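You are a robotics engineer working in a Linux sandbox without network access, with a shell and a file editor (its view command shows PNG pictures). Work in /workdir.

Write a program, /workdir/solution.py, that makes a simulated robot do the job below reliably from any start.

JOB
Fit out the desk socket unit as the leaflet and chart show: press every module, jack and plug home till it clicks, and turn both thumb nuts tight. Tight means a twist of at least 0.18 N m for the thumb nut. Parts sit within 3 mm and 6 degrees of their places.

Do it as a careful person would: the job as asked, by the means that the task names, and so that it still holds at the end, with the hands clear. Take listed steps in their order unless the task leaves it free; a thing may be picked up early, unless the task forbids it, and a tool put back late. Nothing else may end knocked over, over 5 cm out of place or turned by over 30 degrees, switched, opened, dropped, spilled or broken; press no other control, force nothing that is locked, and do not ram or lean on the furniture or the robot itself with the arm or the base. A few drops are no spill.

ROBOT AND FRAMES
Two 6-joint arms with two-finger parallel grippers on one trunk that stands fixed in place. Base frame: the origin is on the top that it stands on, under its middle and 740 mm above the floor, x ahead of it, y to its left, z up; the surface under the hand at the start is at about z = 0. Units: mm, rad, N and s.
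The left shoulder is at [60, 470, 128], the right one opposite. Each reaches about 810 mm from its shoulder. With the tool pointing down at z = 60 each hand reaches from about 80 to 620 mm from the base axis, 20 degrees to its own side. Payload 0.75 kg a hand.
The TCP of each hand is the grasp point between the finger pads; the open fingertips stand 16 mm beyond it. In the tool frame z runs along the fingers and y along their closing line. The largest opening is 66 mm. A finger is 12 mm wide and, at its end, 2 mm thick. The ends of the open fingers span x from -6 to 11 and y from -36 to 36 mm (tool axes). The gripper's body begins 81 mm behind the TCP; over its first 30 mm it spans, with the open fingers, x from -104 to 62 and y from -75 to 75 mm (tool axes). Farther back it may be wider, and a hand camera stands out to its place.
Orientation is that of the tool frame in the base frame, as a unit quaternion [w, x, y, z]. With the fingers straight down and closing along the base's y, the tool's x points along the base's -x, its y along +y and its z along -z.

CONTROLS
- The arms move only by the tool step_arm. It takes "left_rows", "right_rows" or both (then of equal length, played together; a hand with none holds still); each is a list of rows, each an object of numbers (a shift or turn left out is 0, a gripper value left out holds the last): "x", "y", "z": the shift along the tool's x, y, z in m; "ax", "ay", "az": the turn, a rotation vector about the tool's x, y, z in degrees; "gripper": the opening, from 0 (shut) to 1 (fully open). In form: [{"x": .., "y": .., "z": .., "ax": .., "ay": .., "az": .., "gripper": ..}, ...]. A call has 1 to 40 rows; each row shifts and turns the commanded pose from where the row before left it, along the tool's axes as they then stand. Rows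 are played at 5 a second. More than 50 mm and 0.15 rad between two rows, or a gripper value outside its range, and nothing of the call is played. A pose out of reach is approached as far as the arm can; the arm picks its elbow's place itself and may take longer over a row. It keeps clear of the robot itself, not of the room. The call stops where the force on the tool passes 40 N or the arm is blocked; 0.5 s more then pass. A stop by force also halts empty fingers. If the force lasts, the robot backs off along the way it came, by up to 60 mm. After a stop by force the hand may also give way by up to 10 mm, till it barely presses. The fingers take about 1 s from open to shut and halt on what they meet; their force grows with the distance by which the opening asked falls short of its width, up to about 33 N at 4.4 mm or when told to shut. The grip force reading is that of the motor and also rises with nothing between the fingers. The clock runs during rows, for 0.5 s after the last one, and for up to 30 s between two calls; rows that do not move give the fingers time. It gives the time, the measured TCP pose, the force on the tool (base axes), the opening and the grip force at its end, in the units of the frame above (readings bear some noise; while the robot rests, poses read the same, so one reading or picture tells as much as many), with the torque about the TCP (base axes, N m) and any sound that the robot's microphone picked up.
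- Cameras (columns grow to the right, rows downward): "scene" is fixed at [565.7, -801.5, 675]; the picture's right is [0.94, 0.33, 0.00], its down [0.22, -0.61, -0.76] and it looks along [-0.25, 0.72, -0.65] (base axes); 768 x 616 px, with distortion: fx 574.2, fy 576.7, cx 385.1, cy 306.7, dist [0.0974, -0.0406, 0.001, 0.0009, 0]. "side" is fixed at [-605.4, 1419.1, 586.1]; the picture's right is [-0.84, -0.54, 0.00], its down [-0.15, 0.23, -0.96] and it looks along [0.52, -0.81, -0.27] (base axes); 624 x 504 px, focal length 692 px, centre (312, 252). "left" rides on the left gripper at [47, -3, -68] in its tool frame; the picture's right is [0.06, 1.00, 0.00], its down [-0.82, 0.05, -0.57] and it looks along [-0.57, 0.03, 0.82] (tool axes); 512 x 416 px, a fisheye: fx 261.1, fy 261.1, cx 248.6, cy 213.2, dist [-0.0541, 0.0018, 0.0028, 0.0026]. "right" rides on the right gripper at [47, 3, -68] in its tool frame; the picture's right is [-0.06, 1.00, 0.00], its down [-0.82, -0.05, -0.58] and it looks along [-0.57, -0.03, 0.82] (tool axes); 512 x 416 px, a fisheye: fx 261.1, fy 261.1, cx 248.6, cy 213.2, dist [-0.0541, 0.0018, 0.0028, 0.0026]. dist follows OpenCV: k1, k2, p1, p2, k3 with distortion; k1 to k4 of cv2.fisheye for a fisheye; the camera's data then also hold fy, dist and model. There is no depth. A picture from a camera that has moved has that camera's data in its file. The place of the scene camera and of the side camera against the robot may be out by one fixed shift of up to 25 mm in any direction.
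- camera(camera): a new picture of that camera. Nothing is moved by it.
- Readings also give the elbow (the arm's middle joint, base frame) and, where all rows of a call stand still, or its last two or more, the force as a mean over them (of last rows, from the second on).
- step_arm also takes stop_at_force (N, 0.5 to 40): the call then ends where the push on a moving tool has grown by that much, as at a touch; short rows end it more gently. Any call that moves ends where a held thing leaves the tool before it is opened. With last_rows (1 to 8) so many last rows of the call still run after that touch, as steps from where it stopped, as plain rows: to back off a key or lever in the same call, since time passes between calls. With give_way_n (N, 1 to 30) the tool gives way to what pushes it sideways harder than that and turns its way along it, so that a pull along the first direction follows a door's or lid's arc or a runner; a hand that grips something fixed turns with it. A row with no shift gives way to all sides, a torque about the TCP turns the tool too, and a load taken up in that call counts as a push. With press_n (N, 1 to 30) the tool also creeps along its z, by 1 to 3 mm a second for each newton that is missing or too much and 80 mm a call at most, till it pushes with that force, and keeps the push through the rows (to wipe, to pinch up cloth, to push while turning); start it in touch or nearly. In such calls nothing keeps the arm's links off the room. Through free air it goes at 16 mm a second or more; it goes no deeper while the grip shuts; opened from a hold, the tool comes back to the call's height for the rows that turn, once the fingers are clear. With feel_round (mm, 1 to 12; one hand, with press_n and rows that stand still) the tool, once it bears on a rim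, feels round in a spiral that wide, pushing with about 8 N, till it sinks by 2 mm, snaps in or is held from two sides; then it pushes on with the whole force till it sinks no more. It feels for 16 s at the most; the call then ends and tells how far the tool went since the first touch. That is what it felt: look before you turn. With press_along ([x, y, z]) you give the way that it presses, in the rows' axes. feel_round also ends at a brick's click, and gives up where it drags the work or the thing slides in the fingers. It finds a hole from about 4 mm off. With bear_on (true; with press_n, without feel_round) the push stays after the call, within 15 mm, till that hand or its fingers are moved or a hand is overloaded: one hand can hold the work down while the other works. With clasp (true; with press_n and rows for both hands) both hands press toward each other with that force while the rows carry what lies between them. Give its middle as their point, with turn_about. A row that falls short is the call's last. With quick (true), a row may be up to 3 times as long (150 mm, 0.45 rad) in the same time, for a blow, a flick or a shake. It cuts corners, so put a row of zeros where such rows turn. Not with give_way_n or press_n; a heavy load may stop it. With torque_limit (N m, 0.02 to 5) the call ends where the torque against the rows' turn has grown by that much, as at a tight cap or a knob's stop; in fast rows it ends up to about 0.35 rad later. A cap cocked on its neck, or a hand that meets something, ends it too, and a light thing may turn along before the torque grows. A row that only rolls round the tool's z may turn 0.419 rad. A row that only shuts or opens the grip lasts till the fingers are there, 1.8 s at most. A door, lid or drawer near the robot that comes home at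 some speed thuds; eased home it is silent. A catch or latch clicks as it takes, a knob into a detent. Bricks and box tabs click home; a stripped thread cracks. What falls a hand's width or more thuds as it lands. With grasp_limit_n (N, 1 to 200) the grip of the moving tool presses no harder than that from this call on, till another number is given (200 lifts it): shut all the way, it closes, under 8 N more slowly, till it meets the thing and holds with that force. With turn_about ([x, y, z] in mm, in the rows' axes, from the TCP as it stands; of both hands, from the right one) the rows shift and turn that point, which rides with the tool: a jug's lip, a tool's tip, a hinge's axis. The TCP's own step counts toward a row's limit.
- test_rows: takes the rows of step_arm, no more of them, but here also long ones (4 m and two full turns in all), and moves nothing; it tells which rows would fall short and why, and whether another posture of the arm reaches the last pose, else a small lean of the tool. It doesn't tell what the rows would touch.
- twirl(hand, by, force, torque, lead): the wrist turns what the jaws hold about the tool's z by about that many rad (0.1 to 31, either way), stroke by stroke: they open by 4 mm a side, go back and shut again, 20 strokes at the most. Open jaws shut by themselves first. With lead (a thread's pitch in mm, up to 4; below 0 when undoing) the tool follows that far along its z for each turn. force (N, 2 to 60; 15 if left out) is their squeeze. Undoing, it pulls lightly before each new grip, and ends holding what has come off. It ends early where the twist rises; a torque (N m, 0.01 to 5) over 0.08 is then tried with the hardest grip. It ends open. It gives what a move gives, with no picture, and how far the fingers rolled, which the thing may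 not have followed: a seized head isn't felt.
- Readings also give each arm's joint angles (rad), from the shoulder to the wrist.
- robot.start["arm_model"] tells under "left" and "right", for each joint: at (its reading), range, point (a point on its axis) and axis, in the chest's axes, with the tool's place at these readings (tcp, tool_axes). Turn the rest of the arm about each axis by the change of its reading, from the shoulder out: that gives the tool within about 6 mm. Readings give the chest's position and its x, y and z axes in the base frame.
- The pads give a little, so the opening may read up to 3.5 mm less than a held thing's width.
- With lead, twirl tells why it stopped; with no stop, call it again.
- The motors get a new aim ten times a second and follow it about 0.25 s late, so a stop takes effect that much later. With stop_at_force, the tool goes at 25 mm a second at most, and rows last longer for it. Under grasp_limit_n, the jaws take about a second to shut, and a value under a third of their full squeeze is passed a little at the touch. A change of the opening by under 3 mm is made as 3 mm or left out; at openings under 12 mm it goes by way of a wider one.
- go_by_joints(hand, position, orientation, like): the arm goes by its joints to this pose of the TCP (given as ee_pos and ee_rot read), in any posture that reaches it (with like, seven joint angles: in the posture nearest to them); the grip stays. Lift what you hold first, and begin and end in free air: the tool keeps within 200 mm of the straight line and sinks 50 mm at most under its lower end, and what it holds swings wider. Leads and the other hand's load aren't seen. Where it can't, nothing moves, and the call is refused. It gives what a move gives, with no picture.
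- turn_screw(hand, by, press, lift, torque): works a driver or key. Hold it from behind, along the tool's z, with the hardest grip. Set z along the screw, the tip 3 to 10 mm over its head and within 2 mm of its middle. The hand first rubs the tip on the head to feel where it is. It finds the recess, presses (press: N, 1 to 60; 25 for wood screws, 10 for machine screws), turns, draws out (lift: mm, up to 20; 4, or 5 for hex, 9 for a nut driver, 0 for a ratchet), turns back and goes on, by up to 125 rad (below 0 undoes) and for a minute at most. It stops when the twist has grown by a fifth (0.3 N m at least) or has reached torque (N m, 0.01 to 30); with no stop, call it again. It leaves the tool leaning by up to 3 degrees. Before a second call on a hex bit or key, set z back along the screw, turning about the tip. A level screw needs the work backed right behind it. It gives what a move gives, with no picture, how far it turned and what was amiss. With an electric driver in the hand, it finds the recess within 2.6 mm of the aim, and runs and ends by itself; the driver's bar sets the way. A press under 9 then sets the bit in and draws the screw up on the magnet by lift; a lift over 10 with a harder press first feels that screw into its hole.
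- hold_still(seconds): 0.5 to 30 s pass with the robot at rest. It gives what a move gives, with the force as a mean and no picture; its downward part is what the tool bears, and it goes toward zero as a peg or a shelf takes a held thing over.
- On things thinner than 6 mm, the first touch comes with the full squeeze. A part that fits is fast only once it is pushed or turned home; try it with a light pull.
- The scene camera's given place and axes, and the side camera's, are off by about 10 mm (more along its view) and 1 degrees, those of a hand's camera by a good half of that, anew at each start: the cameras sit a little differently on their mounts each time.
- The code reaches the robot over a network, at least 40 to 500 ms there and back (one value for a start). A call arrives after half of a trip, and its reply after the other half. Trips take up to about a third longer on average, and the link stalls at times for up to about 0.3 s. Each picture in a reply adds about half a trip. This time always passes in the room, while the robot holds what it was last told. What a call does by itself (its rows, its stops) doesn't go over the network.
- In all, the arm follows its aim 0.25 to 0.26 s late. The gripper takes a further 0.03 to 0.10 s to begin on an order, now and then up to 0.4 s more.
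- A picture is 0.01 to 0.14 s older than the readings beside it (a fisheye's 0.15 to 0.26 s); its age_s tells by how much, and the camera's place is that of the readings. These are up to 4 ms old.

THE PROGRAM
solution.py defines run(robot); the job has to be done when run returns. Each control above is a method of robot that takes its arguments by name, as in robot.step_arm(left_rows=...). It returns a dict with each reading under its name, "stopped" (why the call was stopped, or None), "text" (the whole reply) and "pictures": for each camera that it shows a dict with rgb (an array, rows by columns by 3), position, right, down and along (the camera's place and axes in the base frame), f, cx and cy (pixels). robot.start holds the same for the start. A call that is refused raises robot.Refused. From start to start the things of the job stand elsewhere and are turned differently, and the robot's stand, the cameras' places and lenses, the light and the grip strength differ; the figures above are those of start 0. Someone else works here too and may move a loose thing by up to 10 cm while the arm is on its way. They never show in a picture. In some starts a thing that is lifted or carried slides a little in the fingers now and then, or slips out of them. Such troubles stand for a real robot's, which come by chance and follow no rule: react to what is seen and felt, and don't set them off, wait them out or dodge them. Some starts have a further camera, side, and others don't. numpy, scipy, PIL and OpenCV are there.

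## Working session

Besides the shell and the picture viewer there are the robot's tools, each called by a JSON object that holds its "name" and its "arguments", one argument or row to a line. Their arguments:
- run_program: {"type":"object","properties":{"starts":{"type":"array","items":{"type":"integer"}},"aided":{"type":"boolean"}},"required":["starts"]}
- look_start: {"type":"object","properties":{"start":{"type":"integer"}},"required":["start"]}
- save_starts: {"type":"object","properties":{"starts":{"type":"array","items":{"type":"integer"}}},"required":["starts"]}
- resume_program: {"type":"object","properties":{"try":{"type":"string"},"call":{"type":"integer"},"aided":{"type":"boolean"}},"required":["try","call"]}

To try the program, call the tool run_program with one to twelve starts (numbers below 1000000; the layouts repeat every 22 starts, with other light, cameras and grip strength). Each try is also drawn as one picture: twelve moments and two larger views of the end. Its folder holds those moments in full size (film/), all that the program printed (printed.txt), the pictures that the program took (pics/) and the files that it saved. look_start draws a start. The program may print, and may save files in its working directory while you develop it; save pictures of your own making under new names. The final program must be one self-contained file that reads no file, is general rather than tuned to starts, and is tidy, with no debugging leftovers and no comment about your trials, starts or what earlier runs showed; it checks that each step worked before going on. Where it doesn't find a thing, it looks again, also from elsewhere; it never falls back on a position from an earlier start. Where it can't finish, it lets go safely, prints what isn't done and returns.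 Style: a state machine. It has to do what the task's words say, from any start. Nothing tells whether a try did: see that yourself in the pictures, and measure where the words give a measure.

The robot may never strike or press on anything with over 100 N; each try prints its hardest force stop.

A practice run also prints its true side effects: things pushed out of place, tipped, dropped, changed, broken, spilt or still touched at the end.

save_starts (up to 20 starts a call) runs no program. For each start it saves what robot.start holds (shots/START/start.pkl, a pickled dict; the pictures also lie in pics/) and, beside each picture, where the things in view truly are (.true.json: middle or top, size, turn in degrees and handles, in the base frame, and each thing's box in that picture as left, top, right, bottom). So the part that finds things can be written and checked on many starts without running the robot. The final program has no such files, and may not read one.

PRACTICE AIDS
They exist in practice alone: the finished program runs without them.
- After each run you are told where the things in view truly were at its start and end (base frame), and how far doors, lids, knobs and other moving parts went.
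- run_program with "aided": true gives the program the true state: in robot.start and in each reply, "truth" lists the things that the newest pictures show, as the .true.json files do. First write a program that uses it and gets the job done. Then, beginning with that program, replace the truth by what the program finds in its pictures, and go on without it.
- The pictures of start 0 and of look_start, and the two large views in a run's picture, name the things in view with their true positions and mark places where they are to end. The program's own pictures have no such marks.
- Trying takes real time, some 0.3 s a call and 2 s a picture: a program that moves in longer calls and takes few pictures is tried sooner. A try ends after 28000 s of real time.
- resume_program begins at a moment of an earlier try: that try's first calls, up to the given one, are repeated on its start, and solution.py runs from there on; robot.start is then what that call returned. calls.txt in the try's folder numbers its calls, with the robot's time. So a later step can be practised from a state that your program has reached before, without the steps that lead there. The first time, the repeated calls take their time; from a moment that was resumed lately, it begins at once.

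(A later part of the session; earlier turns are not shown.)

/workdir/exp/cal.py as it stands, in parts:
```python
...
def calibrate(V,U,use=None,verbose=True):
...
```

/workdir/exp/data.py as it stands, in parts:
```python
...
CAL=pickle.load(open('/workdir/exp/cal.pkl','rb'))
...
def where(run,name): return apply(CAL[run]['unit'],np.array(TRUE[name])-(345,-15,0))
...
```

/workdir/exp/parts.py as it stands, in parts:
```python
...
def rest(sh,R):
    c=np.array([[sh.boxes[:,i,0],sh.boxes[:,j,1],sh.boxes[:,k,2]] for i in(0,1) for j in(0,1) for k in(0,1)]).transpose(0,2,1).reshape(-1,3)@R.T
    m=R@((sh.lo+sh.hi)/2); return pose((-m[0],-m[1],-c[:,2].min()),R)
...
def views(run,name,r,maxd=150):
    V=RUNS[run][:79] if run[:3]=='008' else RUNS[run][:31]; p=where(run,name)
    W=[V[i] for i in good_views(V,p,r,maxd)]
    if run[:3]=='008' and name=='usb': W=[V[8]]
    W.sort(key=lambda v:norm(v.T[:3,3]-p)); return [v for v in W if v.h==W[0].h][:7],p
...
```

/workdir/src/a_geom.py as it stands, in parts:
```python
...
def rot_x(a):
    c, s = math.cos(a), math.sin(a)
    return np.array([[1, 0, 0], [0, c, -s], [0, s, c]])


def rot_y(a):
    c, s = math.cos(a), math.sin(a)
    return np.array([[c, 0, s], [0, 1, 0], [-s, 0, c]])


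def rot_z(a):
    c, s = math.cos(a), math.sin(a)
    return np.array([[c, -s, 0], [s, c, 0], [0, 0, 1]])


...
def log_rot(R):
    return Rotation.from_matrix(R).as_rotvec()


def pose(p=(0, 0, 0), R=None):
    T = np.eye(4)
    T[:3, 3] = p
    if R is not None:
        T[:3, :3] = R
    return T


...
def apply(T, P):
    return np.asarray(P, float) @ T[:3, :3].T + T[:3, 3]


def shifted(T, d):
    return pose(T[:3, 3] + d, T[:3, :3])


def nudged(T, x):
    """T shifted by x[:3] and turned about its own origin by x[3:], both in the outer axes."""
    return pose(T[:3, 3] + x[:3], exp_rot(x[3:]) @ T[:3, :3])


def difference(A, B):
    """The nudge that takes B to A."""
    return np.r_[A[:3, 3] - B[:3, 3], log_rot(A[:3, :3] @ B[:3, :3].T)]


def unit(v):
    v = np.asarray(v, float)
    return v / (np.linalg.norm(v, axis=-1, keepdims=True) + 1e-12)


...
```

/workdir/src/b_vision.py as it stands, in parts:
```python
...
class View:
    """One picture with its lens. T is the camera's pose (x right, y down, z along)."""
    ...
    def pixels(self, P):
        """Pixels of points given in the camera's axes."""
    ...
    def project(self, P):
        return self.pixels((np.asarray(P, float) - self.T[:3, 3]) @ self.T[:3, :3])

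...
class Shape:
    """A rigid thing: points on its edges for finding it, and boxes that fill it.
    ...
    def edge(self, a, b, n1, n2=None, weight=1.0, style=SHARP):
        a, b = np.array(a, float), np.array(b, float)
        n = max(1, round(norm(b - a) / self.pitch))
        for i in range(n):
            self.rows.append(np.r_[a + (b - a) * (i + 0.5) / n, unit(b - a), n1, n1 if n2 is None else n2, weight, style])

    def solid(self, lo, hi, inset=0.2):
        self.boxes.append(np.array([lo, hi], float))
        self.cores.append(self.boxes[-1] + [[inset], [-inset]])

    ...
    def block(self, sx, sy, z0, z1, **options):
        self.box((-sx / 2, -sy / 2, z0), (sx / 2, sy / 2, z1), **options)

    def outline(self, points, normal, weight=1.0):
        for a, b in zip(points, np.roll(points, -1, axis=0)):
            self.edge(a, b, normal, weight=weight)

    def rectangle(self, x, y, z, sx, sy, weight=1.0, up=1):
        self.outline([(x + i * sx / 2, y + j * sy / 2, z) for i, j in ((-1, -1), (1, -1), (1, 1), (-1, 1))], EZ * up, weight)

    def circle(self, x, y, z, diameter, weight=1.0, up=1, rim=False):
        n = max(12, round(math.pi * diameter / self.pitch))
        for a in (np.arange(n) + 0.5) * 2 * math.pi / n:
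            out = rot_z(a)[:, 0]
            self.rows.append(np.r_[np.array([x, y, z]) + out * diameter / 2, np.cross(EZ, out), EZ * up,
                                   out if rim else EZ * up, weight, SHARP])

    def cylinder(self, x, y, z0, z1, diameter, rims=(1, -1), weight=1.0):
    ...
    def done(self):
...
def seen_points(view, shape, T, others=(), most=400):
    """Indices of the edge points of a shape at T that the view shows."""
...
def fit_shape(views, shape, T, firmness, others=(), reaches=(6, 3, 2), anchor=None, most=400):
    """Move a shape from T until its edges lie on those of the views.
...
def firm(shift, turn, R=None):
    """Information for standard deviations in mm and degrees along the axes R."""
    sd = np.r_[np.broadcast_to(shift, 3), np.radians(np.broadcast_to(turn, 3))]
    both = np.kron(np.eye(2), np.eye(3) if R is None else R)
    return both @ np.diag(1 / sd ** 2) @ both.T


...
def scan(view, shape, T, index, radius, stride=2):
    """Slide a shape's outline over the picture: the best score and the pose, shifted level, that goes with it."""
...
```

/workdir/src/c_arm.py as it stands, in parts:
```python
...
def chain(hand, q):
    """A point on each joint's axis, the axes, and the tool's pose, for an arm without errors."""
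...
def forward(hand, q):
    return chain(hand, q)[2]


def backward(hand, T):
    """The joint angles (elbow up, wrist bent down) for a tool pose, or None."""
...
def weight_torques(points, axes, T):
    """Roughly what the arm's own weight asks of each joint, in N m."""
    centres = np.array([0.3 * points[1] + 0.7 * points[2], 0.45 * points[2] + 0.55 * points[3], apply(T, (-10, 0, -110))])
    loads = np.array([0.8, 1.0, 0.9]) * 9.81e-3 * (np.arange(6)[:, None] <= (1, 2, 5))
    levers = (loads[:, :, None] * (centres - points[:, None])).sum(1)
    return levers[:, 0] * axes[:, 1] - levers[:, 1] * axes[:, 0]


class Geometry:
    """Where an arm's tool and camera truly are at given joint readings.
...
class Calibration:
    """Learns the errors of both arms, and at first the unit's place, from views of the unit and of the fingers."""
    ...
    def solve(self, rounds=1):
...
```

```bash
cd /workdir; cat > src/d_things.py <<'E'


# ---------------------------------------------------------------- the gripper

OPENING = 66.0
TIP = np.array([2.5, 0, 14.5])


def finger_section(z, width):
    """The x and y that a finger spans at a given z of the tool."""
    back = TIP[2] - z
    inner = width / 2 + 0.1 * back
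    return (-2.7 - 0.366 * min(back, 66), 7.7 + 0.19 * back if back < 54 else 26.0,
            inner, inner + min(2.0 + 0.32 * max(back, 0), 19 + 0.02 * back if back < 70 else 30))


def finger_shape(width):
    """The edges of both fingers that the hand's own camera sees."""
    shape = Shape(1.5)
    for side in (-1, 1):
        def at(x, z, out=0.0):
            return x, side * (width / 2 + 1.51 - 0.1 * z + out), z

        for a, b in (((7.6, 14.5), (-2.6, 14.5)), ((-2.6, 14.5), (-25.3, -47.6)), ((1.2, -3.9), (9.2, -44.7)),
                     ((9.2, -44.7), (18.1, -54.1)), ((15.8, -57.2), (-0.9, -57.1)), ((7.6, 14.5, 1.9), (13.2, -14.8, 9.8))):
            shape.edge(at(*a), at(*b), -side * EY)
        for x in (10.8, -1.3, -13.4):
            shape.outline([at(x + math.cos(a), -63.4 + math.sin(a)) for a in np.arange(8) * math.pi / 4], -side * EY)
    shape.solid((0, 0, -201), (1, 1, -200))
    return shape.done()


BODY_BOXES = np.array([[(-26, -76, -112), (26, 76, -81)], [(-106, -24, -138), (-56, 24, -81)], [(-60, -26, -132), (-20, 26, -97)],
                       [(34, -13, -92), (62, 13, -59)], [(-40, -36, -170), (28, 36, -105)], [(-36, -36, -232), (36, 36, -165)]], float)


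def surface(box, pitch):
    """Points on the faces of a box."""
    axes = [np.linspace(lo, hi, int((hi - lo) / pitch) + 2) for lo, hi in box.T]
    grid = np.stack(np.meshgrid(*axes), -1).reshape(-1, 3)
    return grid[((grid == box[0]) | (grid == box[1])).any(1)]


class Gripper:
    """The gripper at one opening, in the tool's axes: boxes that fill it, and points on it with a margin for each."""

    made = {}

    def __init__(self, width):
        levels = (TIP[2] + 0.8, 12, 9, 5.5, 2, -2, -7, -12, -18, -25, -32, -40, -50, -60, -70, -81)
        boxes, points = [], []
        for z0, z1 in zip(levels, levels[1:]):
            x0, x1, y0, y1 = finger_section(z0, width)
            ring = surface(np.array([(x0, y0, z0), (x1, y1, z0)]), 4 + 0.1 * (TIP[2] - z0))
            ring = np.unique(ring[np.isin(ring[:, 0], (x0, x1)) | np.isin(ring[:, 1], (y0, y1))], axis=0)
            points += [ring, ring * (1, -1, 1)]
            x0, x1, y0, y1 = finger_section((z0 + z1) / 2, width)
            boxes += [[(x0, y0, z1), (x1, y1, z0)], [(x0, -y1, z1), (x1, -y0, z0)]]
        fingers, body = np.concatenate(points), np.concatenate([surface(box, 24) for box in BODY_BOXES])
        self.points = np.concatenate([fingers, body])
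        self.margins = np.r_[0.02 * (TIP[2] - fingers[:, 2]), np.full(len(body), 6.0)]
        self.boxes = self.cores = np.concatenate([boxes, BODY_BOXES])
        self.lo, self.hi = self.boxes[:, 0].min(0), self.boxes[:, 1].max(0)

    @classmethod
    def at(cls, width):
        width = round(width)
        if width not in cls.made:
            cls.made[width] = cls(width)
        return cls.made[width]


def mask_own_fingers(view, mount, width):
    """Strike out the pixels that the hand's own fingers fill."""
    levels = (14.5, 4, -8, -20, -30, -39, -40, -56, -75)
    for side in (-1, 1):
        for pair in zip(levels, levels[1:]):
            rings = []
            for z in pair:
                x0, x1, y0, y1 = finger_section(z, width)
                rings.append(surface(np.array([(x0, y0, z), (x1, y1 + 1, z)]), 8) * (1, side, 1))
            hull = cv2.convexHull(np.round(view.pixels(apply(inv(mount), np.concatenate(rings)))).astype(np.int32))
            cv2.fillConvexPoly(view.free, hull, 0)
            cv2.polylines(view.free, [hull], True, 0, 4)


# ---------------------------------------------------------------- the unit and its parts, in the unit's axes

HOUSING_TOP, BAY, PITCH = 38.0, 44.3, 48.0
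RACK_X, RACK_TOP = -110.0, 23.8
STUD_Y, STUD_TOP = 186.2, 62.1
FRAME_X = 100.0
MODULE_TOP, JACK_TOP = HOUSING_TOP + 12, HOUSING_TOP + 23


def bay_y(number):
    return PITCH * (4 - number)


def unit_shape():
    """The housing and the rack, which are screwed to the table."""
    shape = Shape(3)
    shape.block(60, 405.2, 0, HOUSING_TOP, skip=("-z",), solid=False)
    shape.solid((-30, -202.6, 0), (30, 202.6, 4))
    for number in range(1, 8):
        shape.rectangle(0, bay_y(number), HOUSING_TOP, BAY, BAY)
        if number < 7:
            shape.solid((-30, bay_y(number + 1) + BAY / 2, 0), (30, bay_y(number) - BAY / 2, HOUSING_TOP))
    for side in (-1, 1):
        for lo, hi in (((BAY / 2, -202.6, 0), (30, 202.6, HOUSING_TOP)), ((-30, bay_y(1) + BAY / 2, 0), (30, 202.6, HOUSING_TOP)),
                       ((-12, 202, 0), (12, 226, 5))):
            shape.solid(*np.sort(np.array([lo, hi]) * (side, side, 1), axis=0))
        shape.solid(*np.sort(np.array([(RACK_X - 12, 245 * side, 0), (RACK_X + 12, 269 * side, 5)]), axis=0))
        shape.cylinder(0, side * STUD_Y, HOUSING_TOP, STUD_TOP, 4.8, rims=(1,))
    shape.box((RACK_X - 16, -245, 0), (RACK_X + 16, 245, RACK_TOP), skip=("-z",))
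    for k in range(4):
        shape.rectangle(RACK_X, 75 + 50 * k, RACK_TOP, 15.6, 16.9)
    shape.rectangle(RACK_X, -30, RACK_TOP, 5.6, 14.5)
    for y in (-132.8, -151.8, -207.8, -226.8):
        shape.circle(RACK_X, y, RACK_TOP, 5.5)
    return shape.done()


def frame_shape():
    shape = Shape(3)
    shape.block(58.2, 406, 0, 10, skip=("-z",), solid=False)
    shape.rectangle(0, 0, 10, 47.9, 336)
    for side in (-1, 1):
        shape.circle(0, side * STUD_Y, 10, 6, weight=2)
        for lo, hi in (((24, -203, 0), (29.1, 203, 10)), ((-29.1, 168, 0), (29.1, 203, 10))):
            shape.solid(*np.sort(np.array([lo, hi]) * (side, side, 1), axis=0))
    return shape.done()


def module_shape(face):
    shape = Shape(2.5)
    shape.block(42.7, 42.7, 2, 30, skip=("+z",), solid=False)
    shape.solid((-21.4, -21.4, 0), (21.4, 21.4, 30))
    shape.block(46.8, 46.8, 30, 42)
    for side in (-1, 1):
        if face == "socket":
            shape.circle(0, 9.5 * side, 42, 4.6)
        elif face == "usb":
            shape.rectangle(11.5 * side, 0, 42, 5.1, 12.5)
        elif face == "carrier":
            shape.rectangle(11.5 * side, 0, 42, 15.3, 16.8)
    if face == "socket":
        shape.circle(0, 0, 42, 38.2, weight=0.6)
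    if face == "rocker":
        shape.outline([(-11.5, -8.3, 47.5), (11.9, -8.3, 44), (11.9, 8.3, 44), (-11.5, 8.3, 47.5)], EZ, 0.6)
        shape.solid((-11.5, -8.3, 42), (11.9, 8.3, 48), inset=2.0)
    return shape.done()


def jack_shape(port):
    shape = Shape(1.5)
    shape.block(13.9, 15.6, 1, 18, skip=("+z", "-z"), solid=False)
    shape.block(13.9, 15.6, 0, 3, skip=("+z",), radius=1, solid=False)
    shape.solid((-7, -7.8, 0), (7, 7.8, 18), inset=0.5)
    shape.block(17.8, 20.7, 18, 28.8)
    if len(port) == 2:
        shape.rectangle(0, 0, 28.8, *port)
    else:
        shape.circle(0, 0, 28.8, *port)
    return shape.done()


def dongle_shape(tongue, body, radius):
    """tongue and body are each (thickness, width, height of the upper end)."""
    shape = Shape(1.5)
    shape.block(*tongue[:2], 0, tongue[2], skip=("+z",))
    shape.block(*body[:2], tongue[2], body[2], radius=radius)
    return shape.done()


def with_pins(shape, length):
    for y in (-9.5, 9.5):
        shape.cylinder(0, y, 1.5, length, 4, rims=())
        shape.edge((0, y - 1, 0), (0, y + 1, 0), EX, -EX)
        shape.solid((-1, y - 1, 0), (1, y + 1, 2))
    return shape.done()


def charger_shape():
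    shape = Shape(2)
    shape.block(22.8, 35.8, 18.5, 62.6, radius=3)
    return with_pins(shape, 18.5)


def plug_shape():
    shape = Shape(2)
    shape.cylinder(0, 0, 17.9, 20.5, 35.7)
    shape.block(5.8, 23.6, 19, 35, skip=("-z",), radius=1.5)
    return with_pins(shape, 17.9)


def nut_shape():
    shape = Shape(1.5)
    shape.cylinder(0, 0, 1.5, 13.8, 24.7)
    shape.circle(0, 0, 13.8, 6.1, weight=2)
    shape.solid((-8, -8, 0), (8, 8, 2))
    return shape.done()
E
cat > src/e_control.py <<'E'


# ---------------------------------------------------------------- moving the arms

class Trouble(Exception):
    """A step did not go as it should."""


def friction(hand, q):
    """How far each joint hangs from its command, and how far it trails it when it moves (rad)."""
    load = weight_torques(*chain(hand, q))[1]
    return np.array([0, 1 + 2 * load, 7, 0, 0, 0]) / 1000, np.array([2.3, 2 + 1.3 * abs(load), 8.5, 2, 3, 2.3]) / 1000


class Arm:
    """One arm: its readings, and the command that it is believed to hold."""

    def __init__(self, hand, start):
        self.hand = hand
        self.read(start)
        self.geometry = Geometry(hand, inv(forward(hand, self.q)) @ View(start["pictures"][hand]).T)
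        self.command = self.q.copy()
        self.load, self.grasp = None, None

    def read(self, reply):
        angles = np.delete(reply[self.hand + "_joint angles"], 2)
        self.q = backward(self.hand, pose(reply[self.hand + "_ee_pos"], forward(self.hand, angles)[:3, :3]))
        self.width, self.squeeze = reply[self.hand + "_width"], reply[self.hand + "_finger_force"]
        self.force, self.torque = np.array(reply[self.hand + "_ft_force"]), np.array(reply[self.hand + "_torque"])

    @property
    def tool(self):
        return self.geometry.tool(self.q)

    def joints(self, T):
        q = self.geometry.joints(T)
        if q is None:
            raise Trouble("a pose is out of reach")
        return q

    def line(self, A, B, step=10.0):
        """Joint angles along the straight way between two tool poses."""
        d = difference(B, A)
        n = max(1, math.ceil(max(norm(d[:3]) / step, norm(d[3:]) / (step * 0.006))))
        return [self.joints(nudged(A, d * i / n)) for i in range(1, n + 1)]

    def sweep(self, stops, pace=1.0):
        """Joint angles from here through the stops, each within one row of the last, slower at both ends."""
        way, last = [], self.q
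        for stop in stops:
            way += [last + (stop - last) * k for k in np.linspace(0, 1, 2 + int(np.abs(stop - last).max() / 0.02))[1:]]
            last = stop
        way = np.array([self.q] + way)
        poses = [forward(self.hand, q) for q in way]
        lengths = [max(norm(B[:3, 3] - A[:3, 3]) / 36, norm(B[:3, :3] - A[:3, :3]) / 1.414 / 0.12, 1e-6) for A, B in zip(poses, poses[1:])]
        along = np.r_[0, np.cumsum(lengths)] / pace
        steps = np.r_[0.6, np.ones(max(0, math.ceil(along[-1] - 1.45))), 0.6, 0.25]
        marks = np.cumsum(steps) / steps.sum() * along[-1]
        return list(np.array([np.interp(marks, along, column) for column in way.T]).T)

    def commands(self, way, rest=1, relax=True):
        """The commands that make the joints follow a way despite their friction, ending with that friction relaxed."""
        lean, last, out = np.zeros(6), self.q, []
        for q in way:
            lean = np.clip(lean + (q - last) / 0.0015, -1, 1)
            hang, trail = friction(self.hand, q)
            out.append(q - hang + trail * lean)
            last = q
        return out + out[-1:] * rest + [last - hang] * relax

    def rows(self, commands):
        """Rows of step_arm that lead through the commands; a step too long for one row is split."""
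        rows, here = [], forward(self.hand, self.command)
        for command in commands:
            goal = forward(self.hand, command)
            d = difference(goal, here)
            n = max(1, math.ceil(norm(d[:3]) / 49), math.ceil(norm(d[3:]) / 0.148))
            for _ in range(n):
                then = nudged(here, d / n)
                step = inv(here) @ then
                rows.append(dict(zip(("x", "y", "z", "ax", "ay", "az"),
                                     np.r_[step[:3, 3] / 1000, np.degrees(log_rot(step[:3, :3]))].tolist())))
                here = then
        self.command = commands[-1] if commands else self.command
        return rows


class Body:
    """The robot's calls, with both arms' readings kept up to date."""

    def __init__(self, robot):
        self.robot = robot
        self.arms = {hand: Arm(hand, robot.start) for hand in HANDS}
        self.text, self.stopped, self.time = "", None, robot.start["t"]

    def call(self, name, **arguments):
        try:
            reply = getattr(self.robot, name)(**arguments)
        except self.robot.Refused as refusal:
            raise Trouble(f"the robot refused: {refusal}") from None
        for arm in self.arms.values():
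            arm.read(reply)
        self.text, self.stopped, self.time = self.text + reply["text"], reply["stopped"], reply["t"]
        return reply

    def play(self, commands, widths=None, **options):
        """Play each arm's commands together. Returns whether all ran to their end."""
        rows = {arm: arm.rows(own) for arm, own in commands.items()}
        count = max(map(len, rows.values()))
        for arm, own in rows.items():
            own += [{"x": 0.0} for _ in range(count - len(own))]
            if widths and arm in widths:
                own[0]["gripper"] = min(1.0, widths[arm] / OPENING)
        self.text = ""
        for i in range(0, count, 40):
            self.call("step_arm", **{arm.hand + "_rows": own[i:i + 40] for arm, own in rows.items()}, **options)
            if self.stopped or "out of reach" in self.text:
                for arm in rows:
                    arm.command = arm.q.copy()
                return False
        return True

    def follow(self, ways, widths=None, rest=1, **options):
        """Follow ways through free air, and learn from where the arms come to rest."""
        if not self.play({arm: arm.commands(way, rest) for arm, way in ways.items()}, widths, **options):
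            raise Trouble(f"a move was cut short: {self.stopped or 'out of reach'}")
        for arm, way in ways.items():
            arm.command = arm.command + arm.q - way[-1]

    def approach(self, arm, T, back, tolerance, tries=3):
        """Come to T from back (a shift), always in the same way, until the tool rests within the tolerance."""
        way = arm.line(shifted(T, back), T, norm(back) / 3 + 0.01)
        start = arm.joints(shifted(T, back))
        change = way[-1] - start
        start = way[-1] - np.where(change < -0.002, -1, 1) * np.maximum(np.abs(change), 0.005)
        way = [start + (way[-1] - start) * k for k in (0.4, 0.75, 1.0)]
        for _ in range(tries):
            self.follow({arm: arm.sweep([start])[1:] + way})
            if norm(arm.tool[:3, 3] - T[:3, 3]) < tolerance:
                break

    def look(self, arm):
        view = View(self.robot.camera(camera=arm.hand)["pictures"][arm.hand])
        geometry = arm.geometry
        arm.q = view.q = backward(arm.hand, view.T @ inv(geometry.given_mount))
        view.hand, view.opening, view.tool = arm.hand, arm.width, arm.tool
        view.T = view.tool @ geometry.mount
        view.unmasked = view.free.copy()
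        mask_own_fingers(view, geometry.mount, arm.width)
        return view
E
cat > exp/lib.py <<'E'
import glob,pickle,time,sys,os
for _f in sorted(glob.glob('/workdir/src/[a-y]_*.py')): exec(compile(open(_f).read(),_f,'exec'))
np.set_printoptions(suppress=True,linewidth=200,precision=2)
def tool(p,yaw=0,tilt=0,roll=0): return pose(p,rot_z(rad(yaw))@rot_y(rad(tilt))@rot_x(rad(roll))@DOWN)
def overlay(v,items,s=2,box=None,gamma=1.0,rot=False,mask=False):
    im=v.rgb[:,:,::-1].copy()
    if gamma!=1: im=(255*(im/255.)**gamma).astype(np.uint8)
    if mask: im[cv2.morphologyEx(v.free,cv2.MORPH_GRADIENT,np.ones((2,2),np.uint8))>0]=(255,0,0)
    x0,y0=0,0
    if box is not None:
        x0,y0,x1,y1=[int(b) for b in box]; im=cv2.copyMakeBorder(im,600,600,600,600,0)[y0+600:y1+600,x0+600:x1+600]
    im=cv2.resize(im,None,fx=s,fy=s,interpolation=cv2.INTER_CUBIC if s>1 else cv2.INTER_AREA)
    for k,(sh,T) in enumerate(items):
        idx=seen_points(v,sh,T,[it for j,it in enumerate(items) if j!=k],most=5000) if hasattr(sh,'n1') else slice(None)
        for u in (v.project(apply(T,sh.points[idx]))-(x0,y0)+0.5)*s-0.5:
            cv2.circle(im,(int(u[0]*16),int(u[1]*16)),10 if s<4 else 14,[(0,255,0),(255,0,255),(0,255,255),(255,255,0)][k%4],-1,cv2.LINE_AA,4)
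    return cv2.rotate(im,cv2.ROTATE_180) if rot else im
def zoom(v,p,r,items=(),size=300,gamma=.6,**kw):
    c=v.project(p); k=norm(v.project(p+v.T[:3,0]*r)-c); k=min(max(int(k),8),250)
    return cv2.resize(overlay(v,list(items),size/2/k,(int(c[0])-k,int(c[1])-k,int(c[0])+k,int(c[1])+k),gamma=gamma,rot=True,**kw),(size,size))
def mont(ims,n,out):
    H=max(i.shape[0] for i in ims); W=max(i.shape[1] for i in ims)
    ims=[cv2.copyMakeBorder(i,0,H-i.shape[0],0,W-i.shape[1],0) for i in ims]
    while len(ims)%n: ims.append(np.zeros_like(ims[0]))
    cv2.imwrite(out,np.vstack([np.hstack(ims[i:i+n]) for i in range(0,len(ims),n)]))
def extra(text): return ' | '.join(l for l in text.split('\n') if l.strip() and not re.match(r'(t:|left_|right_|chest|(left|right) joints allow)',l))
E
cat > /tmp/a.py <<'E'
import sys; sys.path.insert(0,'/workdir/exp')
import data, lib
from lib import *
V=data.load('008_start0',False); Ms=data.CAL['008_start0']['mount']; ims=[]
for i in (73,76):
    mask_own_fingers(V[i],Ms['right']@pose((0,0,0)),V[i].w); ims.append(overlay(V[i],[],1,gamma=.5,mask=True))
L=[e for e in pickle.load(open('runs/008_start0/log.pkl','rb'))]
# left tool pose from readings + calibration
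G,C=data.calibrate(V,pose((345,-15,0)),range(79),False)
for i in (79,85,91,84):
    r=V[i].e['res']; q=backward('left',pose(r['left_ee_pos'],forward('left',np.delete(r['left_joint angles'],2))[:3,:3]))
    ims.append(overlay(V[i],[(Gripper.at(r['left_width']),G['left'].tool(q))],1.75,(110,180,402,416),gamma=.45,rot=True))
mont(ims,3,'v/a.png'); print(len(Gripper.at(30).points))
E
python /tmp/a.py
```

```text
726
```

View /workdir/v/a.png

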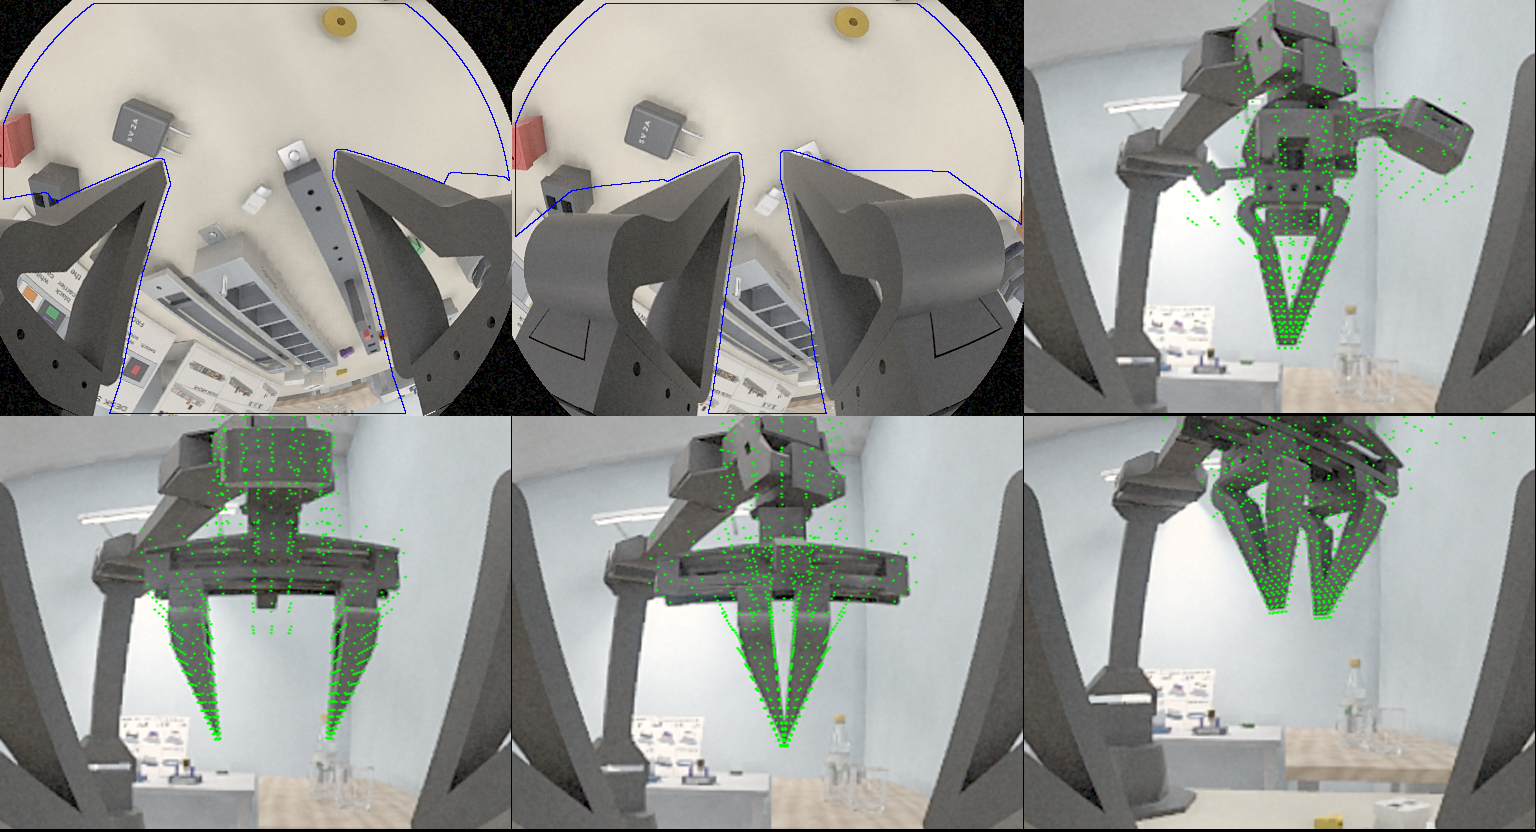

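```bash
cd /workdir; sed -i 's/inner + min(2.0 + 0.32 \* max(back, 0), 19 + 0.02 \* back if back < 70 else 30))/inner + min(2.0 + 0.32 * max(back, 0), 16.5))/; s/(-26, -76, -112), (26, 76, -81)/(-26, -76, -112), (26, 76, -77)/; s/(34, -13, -92), (62, 13, -59)/(24, -10, -92), (62, 10, -64)/' src/d_things.py
cat > exp/lab.py <<'E'
from lib import *
UNIT=unit_shape()
def locate(v,sh,U,rng=30):
    idx=seen_points(v,sh,U,most=200)
    if len(idx)<30: return Fit(U)
    c=apply(U,sh.points[idx]).mean(0); res=[]
    for a in (-6,-3,0,3,6):
        for dx in np.arange(-rng,rng+1,15):
            for dy in np.arange(-rng,rng+1,15):
                res.append(scan(v,sh,pose(c+(dx,dy,0),rot_z(rad(a)))@pose(-c)@U,idx,10))
    res.sort(key=lambda r:-r[0])
    return max((fit_shape([v],sh,T,firm(30,6),reaches=(10,7,5,3,2)) for _,T in res[:5]),key=lambda f:f.score)
class Lab(Body):
    def __init__(s,robot,U):
        super().__init__(robot); s.cal=Calibration({h:a.geometry for h,a in s.arms.items()},U); s.ims=[]; s.n=0; s.views=[]; s.out=open('log.txt','w')
        s.L,s.R=s.arms['left'],s.arms['right']
    def p(s,*a): print('%d %.0f'%(s.n,s.time),*a,file=s.out,flush=True)
    def call(s,name,**k):
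        s.n+=1; r=super().call(name,**k); e=extra(r['text'])
        if e or r['stopped']: s.p('  TEXT',e,'STOP',r['stopped'])
        return r
    def look(s,arm,tag=''):
        s.n+=1; v=super().look(arm); s.views.append((tag,cv2.imencode('.png',v.rgb)[1],{k:x for k,x in v.__dict__.items() if k not in('rgb','tone','free','unmasked')})); return v
    def state(s): return dict(arms={h:a.__dict__ for h,a in s.arms.items()},cal=s.cal)
    def save(s,name='state'):
        pickle.dump(s.state(),open(name+'.pkl','wb')); s.p('saved',name)
    def restore(s,path):
        d=pickle.load(open(path,'rb')); s.cal=d['cal']
        for h,a in s.arms.items(): q=a.q; a.__dict__.update(d['arms'][h])
    def finish(s):
        pickle.dump(s.views,open('views.pkl','wb'))
        if s.ims: mont(s.ims,5,'mont.png')
    def hop(s,arm,T,z=150,**k):
        C=arm.tool; P=[shifted(C,EZ*max(0,z-C[2,3])),shifted(T,EZ*max(0,z-T[2,3])),T]
        s.follow({arm:arm.sweep([q for q in map(arm.geometry.joints,P) if q is not None])},**k)
    def calibrate(s):
        y0=s.cal.unit[1,3]; x0=s.cal.unit[0,3]
        for h,g in SIDE.items(): s.hop(s.arms[h],tool((260,g*380,220)))
        for h,g in SIDE.items():
            arm=s.arms[h]; W=[]
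            for p,yaw,tilt in [((-45,110,170),0,0),((-15,140,150),-80,0),((-15,120,150),50,10),((-85,60,130),-30,-15),((30,170,130),20,15),((-95,200,200),-100,-20)]:
                s.hop(arm,tool((x0+p[0],g*p[1]+y0,p[2]),g*yaw,tilt),0); v=s.look(arm,'cal'); f=locate(v,UNIT,s.cal.unit,30 if len(W)<2 else 15); W.append(v)
                if f.score>.55: s.cal.add(v,f); s.cal.solve(3)
                s.p(h,'cal %.2f'%f.score)
            M=arm.geometry.mount
            for v in W: v.T=M; v.free=v.unmasked
            F=finger_shape(arm.width)
            f=max((fit_shape(W[:3],F,pose(d),firm(4,.6),reaches=(9,5,3,2),anchor=np.eye(4)) for d in [(0,0,0),(0,0,3),(0,0,-3),(2,0,0),(-2,0,0)]),key=lambda f:f.score)
            s.cal.mounts[h]=(inv(f.T)@M,firm(.25,.15)); s.p('fingers %.2f'%f.score,f.T[:3,3],np.degrees(log_rot(f.T[:3,:3])))
            s.cal.solve(3); s.hop(arm,tool((260,g*380,220)))
        s.cal.unit_free=False; s.U=s.cal.unit; s.p('unit',s.U[:3,3])
    def lying(s,sh,R):
        c=sh.corners@R.T; m=R@sh.middle; return pose((-m[0],-m[1],-c[:,2].min()),R)
    def find(s,v,sh,p,R,yaws=range(0,360,10),r=24):
        B=s.lying(sh,R); res=[]
        for a in yaws:
            T=pose((p[0],p[1],0),rot_z(rad(a)))@B; idx=seen_points(v,sh,T,most=120)
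            if len(idx)>10: res.append(scan(v,sh,T,idx,r))
        res.sort(key=lambda r:-r[0])
        return max((fit_shape([v],sh,T,firm((5,5,.7),(1,1,10)),reaches=(7,5,3,2)) for _,T in res[:6]),key=lambda f:f.score)
    def show(s,v,items,p=None,r=45): s.ims.append(zoom(v,apply(items[0][1],items[0][0].middle) if p is None else p,r,items))
    def grip(s,arm,w,n=4): s.play({arm:[arm.command]*n},{arm:w}); s.p('grip',arm.width,arm.squeeze)
    def err(s,arm,T): d=difference(arm.tool,T); return np.r_[d[:3],np.degrees(d[3:])]
def grasp_at(point,closing,approach):
    """tool pose whose finger tips' middle is at point"""
    y,z=unit(closing),unit(approach); R=np.array([np.cross(y,z),y,z]).T
    return pose(point-R@TIP,R)
def best_flip(arm,Ts):
    return min(Ts,key=lambda T:(lambda q:9 if q is None else abs(q[5]))(arm.geometry.joints(T)))
E
cat > solution.py <<'E'
import sys; sys.path.insert(0,'/workdir/exp')
from lab import *
def module(s,arm,face,p,bay,yaws):
    sh=module_shape(face)
    s.hop(arm,tool((p[0],p[1],85))); v=s.look(arm); f=s.find(v,sh,p,np.eye(3),yaws); s.p('found',f.score,f.T[:3,3]); s.show(v,[(sh,f.T)]); P=f.T
    G=best_flip(arm,[grasp_at(apply(P,(0,0,32.5)),g*P[:3,0],-EZ) for g in (1,-1)])
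    H=shifted(G,EZ*18); s.hop(arm,H,80); s.p('hop err',s.err(arm,H))
    for i in range(2): s.approach(arm,H,EZ*12,0.3,1); s.p('appr err',s.err(arm,H))
    v=s.look(arm); s.p('look err',s.err(arm,H)); f=fit_shape([v],sh,P,firm(3,2)); s.p('refit',f.score,f.T[:3,3]); s.show(v,[(sh,f.T)]); P=f.T
    G=min([grasp_at(apply(P,(0,0,32.5)),g*P[:3,0],-EZ) for g in (1,-1)],key=lambda T:norm(T-G))
    s.follow({arm:arm.line(arm.tool,G,7)}); s.p('down err',s.err(arm,G)); s.grip(arm,0); A=inv(arm.tool)@P
    s.follow({arm:arm.line(arm.tool,shifted(G,EZ*70),20)}); v=s.look(arm)
    f=fit_shape([v],sh,v.tool@A,firm((3,1,3),(1,5,1),v.tool[:3,:3])); B=inv(v.tool)@f.T; d=difference(B,A); s.p('in hand',f.score,d[:3],np.degrees(d[3:]),arm.width); s.show(v,[(sh,f.T)])
    seat=s.U@pose((0,bay_y(bay),8))
    seat=min([seat,seat@pose(R=rot_z(np.pi))],key=lambda S:abs(arm.geometry.joints(S@inv(B))[5]))
    over=shifted(seat,EZ*33)@inv(B); s.hop(arm,shifted(over,EZ*12),130)
    for i in range(3):
        s.approach(arm,over,EZ*12,0.3,1); s.p('appr err',s.err(arm,over))
        v=s.look(arm); f=fit_shape([v],sh,v.tool@B,firm((1,.5,1),(.5,2,.5),v.tool[:3,:3])); B=inv(v.tool)@f.T
        u=fit_shape([v],UNIT,s.U,firm(.6,.15),[(sh,f.T)]); S=u.T@inv(s.U)@seat; d=difference(f.T,S); s.p('hover',f.score,u.score,(S-seat)[:3,3],'part-seat',d[:3],np.degrees(d[3:]),arm.force)
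        over=shifted(S,EZ*33)@inv(B)
    s.show(v,[(sh,f.T),(UNIT,u.T)],r=60); s.save(face)
    for dz in (25,15,6,0,-5,-10,-16):
        T=shifted(S,EZ*dz)@inv(B); cm=arm.commands([arm.joints(T)],1,False); ok=s.play({arm:cm})
        s.p('push',dz,(arm.tool@B)[:3,3]-S[:3,3],arm.force,arm.width)
        if not ok: break
    v=s.look(arm); f=fit_shape([v],sh,v.tool@B,firm(2,2)); s.p('pushed',f.score,f.T[:3,3]-S[:3,3]); s.show(v,[(sh,f.T),(UNIT,u.T)],r=60)
    s.play({arm:arm.commands([arm.q])}); s.grip(arm,66); s.follow({arm:arm.line(arm.tool,shifted(arm.tool,EZ*40),20)})
    v=s.look(arm); u=fit_shape([v],UNIT,s.U,firm(.6,.15),[(sh,f.T)]); f=fit_shape([v],sh,f.T,firm(3,2),[(UNIT,u.T)]); d=difference(f.T,u.T@inv(s.U)@seat); s.p('after',f.score,d[:3],np.degrees(d[3:])); s.show(v,[(sh,f.T),(UNIT,u.T)],r=60)
def run(robot):
    s=Lab(robot,pose((345,-15,0)))
    try:
        s.calibrate(); s.save('cal')
        W=lambda x,y: apply(s.U,(x-345,y+15,0))
        module(s,s.R,'carrier',W(453,-371),5,range(0,180,10)); s.hop(s.R,tool((260,-380,220)))
        module(s,s.L,'socket',W(434,233),2,range(0,180,10)); s.hop(s.L,tool((260,380,220))); s.save('end')
    finally: s.finish()
E
```

```text
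(no output)
```

{"name": "run_program", "arguments": {
  "starts": [0],
  "aided": true
}}

```text
start 0: the program ran to its end; ended at 195 s after 86 calls; force stops 1, the hardest at 46 N; side effects: none; picture: runs/010_start0/film.png
truly, at the start (base frame, mm): top frame middle [445.0, -15.0, 17.0], turned -90.0 degrees; switch module middle [444.0, -270.0, 24.0], turned -92.0 degrees; socket module middle [434.0, 233.0, 21.0], turned 162.0 degrees; socket module middle [464.0, -457.0, 21.0], turned 51.0 degrees; charging module middle [73.0, 151.0, 21.0], turned -139.0 degrees; jack carrier middle [453.0, -371.0, 21.0], turned -135.0 degrees; jack carrier middle [415.0, 333.0, 21.0], turned 125.0 degrees; blank module middle [104.0, 253.0, 21.0], turned -152.0 degrees; network jack middle [339.0, 371.0, 9.0], turned 66.0 degrees; video jack middle [292.0, 197.0, 9.0], turned 101.0 degrees; network jack middle [198.0, 174.0, 9.0], turned 64.0 degrees; audio jack middle [142.0, -95.0, 9.0], turned -145.0 degrees; memory stick middle [235.0, 5.0, 40.0], turned -90.0 degrees; receiver dongle middle [283.0, -248.0, 4.0], turned 116.0 degrees; video dongle middle [235.0, -95.0, 50.0], turned -90.0 degrees; phone charger middle [322.0, -352.0, 12.0], turned 32.0 degrees
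truly, at the end (base frame, mm): top frame middle [445.0, -15.0, 17.0], turned -90.0 degrees; switch module middle [444.0, -270.0, 24.0], turned -92.0 degrees; socket module middle [349.0, 75.0, 59.0], turned 90.0 degrees; socket module middle [464.0, -457.0, 21.0], turned 51.0 degrees; charging module middle [73.0, 151.0, 21.0], turned -139.0 degrees; jack carrier middle [350.0, -59.0, 59.0], turned -89.0 degrees; jack carrier middle [415.0, 333.0, 21.0], turned 125.0 degrees; blank module middle [104.0, 253.0, 21.0], turned -152.0 degrees; network jack middle [339.0, 371.0, 9.0], turned 66.0 degrees; video jack middle [292.0, 197.0, 9.0], turned 101.0 degrees; network jack middle [198.0, 174.0, 9.0], turned 64.0 degrees; audio jack middle [142.0, -95.0, 9.0], turned -145.0 degrees; memory stick middle [235.0, 5.0, 40.0], turned -90.0 degrees; receiver dongle middle [283.0, -248.0, 4.0], turned 116.0 degrees; video dongle middle [235.0, -95.0, 50.0], turned -90.0 degrees; phone charger middle [322.0, -352.0, 12.0], turned 32.0 degrees
```

```bash
cd /workdir; cat runs/010_start0/log.txt | cut -c1-220
```

```text
4 10 left cal 0.67
6 15 left cal 0.71
8 22 left cal 0.77
10 27 left cal 0.64
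12 32 left cal 0.81
14 38 left cal 0.66
14 38 fingers 0.73 [ 1.31 -0.98  0.83] [ 0.12 -0.37 -0.08]
17 48 right cal 0.63
19 53 right cal 0.72
21 60 right cal 0.70
23 65 right cal 0.70
25 70 right cal 0.76
27 76 right cal 0.66
27 76 fingers 0.71 [1.13 1.57 1.37] [-0.01 -0.24 -0.28]
28 82 unit [344.96 -11.17   0.  ]
28 82 saved cal
30 86 found 0.8618488813193055 [ 456.79 -365.44    0.26]
31 90 hop err [ 0.45  0.68  1.77  0.07 -0.1  -0.14]
32 92 appr err [ 0.46 -0.9  -0.74 -0.36 -0.27 -0.03]
33 95 appr err [-0.64  0.77 -1.06  0.01  0.13  0.26]
34 95 look err [ 0.36  0.91 -1.01 -0.06  0.04  0.41]
34 95 refit 0.6759995641903768 [ 457.32 -364.93    0.69]
35 98 down err [-0.11 -0.77  2.21 -0.16 -0.14 -0.23]
36 100 grip 45.7 33.1
38 103 in hand 0.6791894802798301 [ 0.49  0.23 -0.09] [-0.02 -0.21  0.2 ] 45.7
40 110 appr err [ 0.04 -2.17  0.12 -0.37 -0.05 -0.35]
41 110 hover 0.598855905985972 0.7062753891887337 [-0.18  0.84 -0.62] part-seat [ 1.82 -2.07 33.61] [-0.3  -0.12 -0.27] [-0.7 -0.7 -1.4]
42 114 appr err [-0.15  2.03 -0.35  0.05  0.04  0.23]
43 114 hover 0.5740189667396178 0.6888644850647188 [-0.1   0.5  -0.98] part-seat [ 1.28  3.33 32.5 ] [-0.17  0.04  0.22] [ 0.8  0.3 -0.5]
44 117 appr err [ 0.23 -0.64  0.73 -0.17  0.09 -0.18]
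45 117 hover 0.6072148199285109 0.6953983456010757 [-0.16  0.69 -0.81] part-seat [ 1.93  0.14 33.45] [-0.05 -0.12 -0.06] [-2.1 -2.5 -0.6]
45 117 saved carrier
46 120 push 25 [ 1.25  1.19 30.02] [ 0.3 -0.3 14.7] 45.7
47 121 push 15 [ 1.38  1.5  29.95] [-3.5 -6.8 21.5] 45.7
48 122 push 6 [ 1.76  2.64 28.48] [ -8.  -11.5  32.6] 45.7
49 124 push 0 [ 1.93  3.36 26.9 ] [ -8.2 -13.   33.8] 46.1
50 125   TEXT stops so far: 1, the hardest at 46 N | stopped in row 2 (right hand): the force on the tool passed its limit at 46 N (the readings are from after the stop); the commanded pose is now the measured one STOP s
50 125 push -5 [ 2.23  3.77 25.01] [1.3 0.9 1.8] 45.7
51 125 pushed 0.3702069058640733 [ 3.22  5.25 26.93]
52 128   TEXT stops so far: 1, the hardest at 46 N STOP None
53 130   TEXT stops so far: 1, the hardest at 46 N STOP None
53 130 grip 65.9 0.0
54 132   TEXT stops so far: 1, the hardest at 46 N STOP None
55 132 after 0.5048768906212234 [ 5.1   6.38 28.87] [ 2.44 -0.7   0.3 ]
56 137   TEXT stops so far: 1, the hardest at 46 N STOP None
57 141   TEXT stops so far: 1, the hardest at 46 N STOP None
58 141 found 0.5995941937612762 [432.18 237.13   0.65]
59 144   TEXT stops so far: 1, the hardest at 46 N STOP None
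59 144 hop err [ 0.86 -0.74 -0.28  0.    0.03  0.15]
60 147   TEXT stops so far: 1, the hardest at 46 N STOP None
60 147 appr err [ 1.55 -0.36 -0.77 -0.01 -0.17  0.09]
61 149   TEXT stops so far: 1, the hardest at 46 N STOP None
61 149 appr err [-0.51 -0.03 -0.24  0.24  0.02 -0.35]
62 149 look err [-0.02 -0.35  0.02  0.34  0.11 -0.26]
62 149 refit 0.6117238099270588 [432.29 237.11   0.96]
63 152   TEXT stops so far: 1, the hardest at 46 N STOP None
63 152 down err [ 0.38  0.57 -0.11  0.07  0.06 -0.11]
64 155   TEXT stops so far: 1, the hardest at 46 N STOP None
64 155 grip 46.1 33.0
65 157   TEXT stops so far: 1, the hardest at 46 N STOP None
66 157 in hand 0.516542751077711 [ 0.97 -0.5   0.66] [0.04 0.47 0.13] 46.1
67 162   TEXT stops so far: 1, the hardest at 46 N STOP None
68 164   TEXT stops so far: 1, the hardest at 46 N STOP None
68 164 appr err [ 0.8   0.57 -1.48  0.1  -0.05  0.51]
69 164 hover 0.5071102392096799 0.5591803909143664 [-0.27 -1.01  0.3 ] part-seat [ 2.35  0.15 32.29] [-0.12 -0.28  0.51] [ 0.7 -0.4 -1.4]
70 168   TEXT stops so far: 1, the hardest at 46 N STOP None
70 168 appr err [ 0.16  0.03  1.94  0.11  0.1  -0.25]
71 168 hover 0.47413550426251083 0.5733918963847735 [-0.2  -1.03  0.13] part-seat [ 1.4  -1.17 35.45] [ 0.24 -0.18 -0.15] [ 0.3 -0.2  0. ]
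72 171   TEXT stops so far: 1, the hardest at 46 N STOP None
72 171 appr err [-0.38  0.26 -1.11 -0.06 -0.06  0.21]
73 171 hover 0.49645104673190393 0.5558614513164835 [-0.13 -1.13  0.04] part-seat [ 1.01 -1.63 32.1 ] [ 0.02 -0.29  0.29] [-0.2 -0.2 -1.9]
73 171 saved socket
74 173   TEXT stops so far: 1, the hardest at 46 N STOP None
74 173 push 25 [ 0.24 -1.18 30.49] [-1.4  2.1 10.7] 46.1
75 175   TEXT stops so far: 1, the hardest at 46 N STOP None
75 175 push 15 [ 0.57 -1.83 30.  ] [-4.4  6.1 23. ] 46.1
76 176   TEXT stops so far: 1, the hardest at 46 N STOP None
76 176 push 6 [ 0.84 -2.55 29.61] [-6.4 10.6 33.2] 46.1
77 178   TEXT stops so far: 1, the hardest at 46 N STOP None
77 178 push 0 [ 1.37 -5.07 26.85] [-7.4  8.1 28.7] 46.1
78 179   TEXT stops so far: 1, the hardest at 46 N STOP None
78 179 push -5 [ 2.37 -7.65 25.08] [-7.1  8.3 30.6] 46.1
79 181   TEXT stops so far: 1, the hardest at 46 N STOP None
79 181 push -10 [ 2.68 -8.89 20.78] [-6.4  6.6 31. ] 46.1
80 183   TEXT stops so far: 1, the hardest at 46 N STOP None
80 183 push -16 [  3.6  -10.53  15.46] [-6.8  7.2 32.9] 43.9
81 183 pushed 0.12877940260001297 [  3.95 -12.08  15.74]
82 185   TEXT stops so far: 1, the hardest at 46 N STOP None
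83 187   TEXT stops so far: 1, the hardest at 46 N STOP None
83 187 grip 65.9 0.0
84 189   TEXT stops so far: 1, the hardest at 46 N STOP None
85 189 after 0.186083820227538 [  2.71 -10.99  18.65] [-3.89 -1.05 -0.22]
86 195   TEXT stops so far: 1, the hardest at 46 N STOP None
86 195 saved end
```

View /workdir/runs/010_start0/mont.png

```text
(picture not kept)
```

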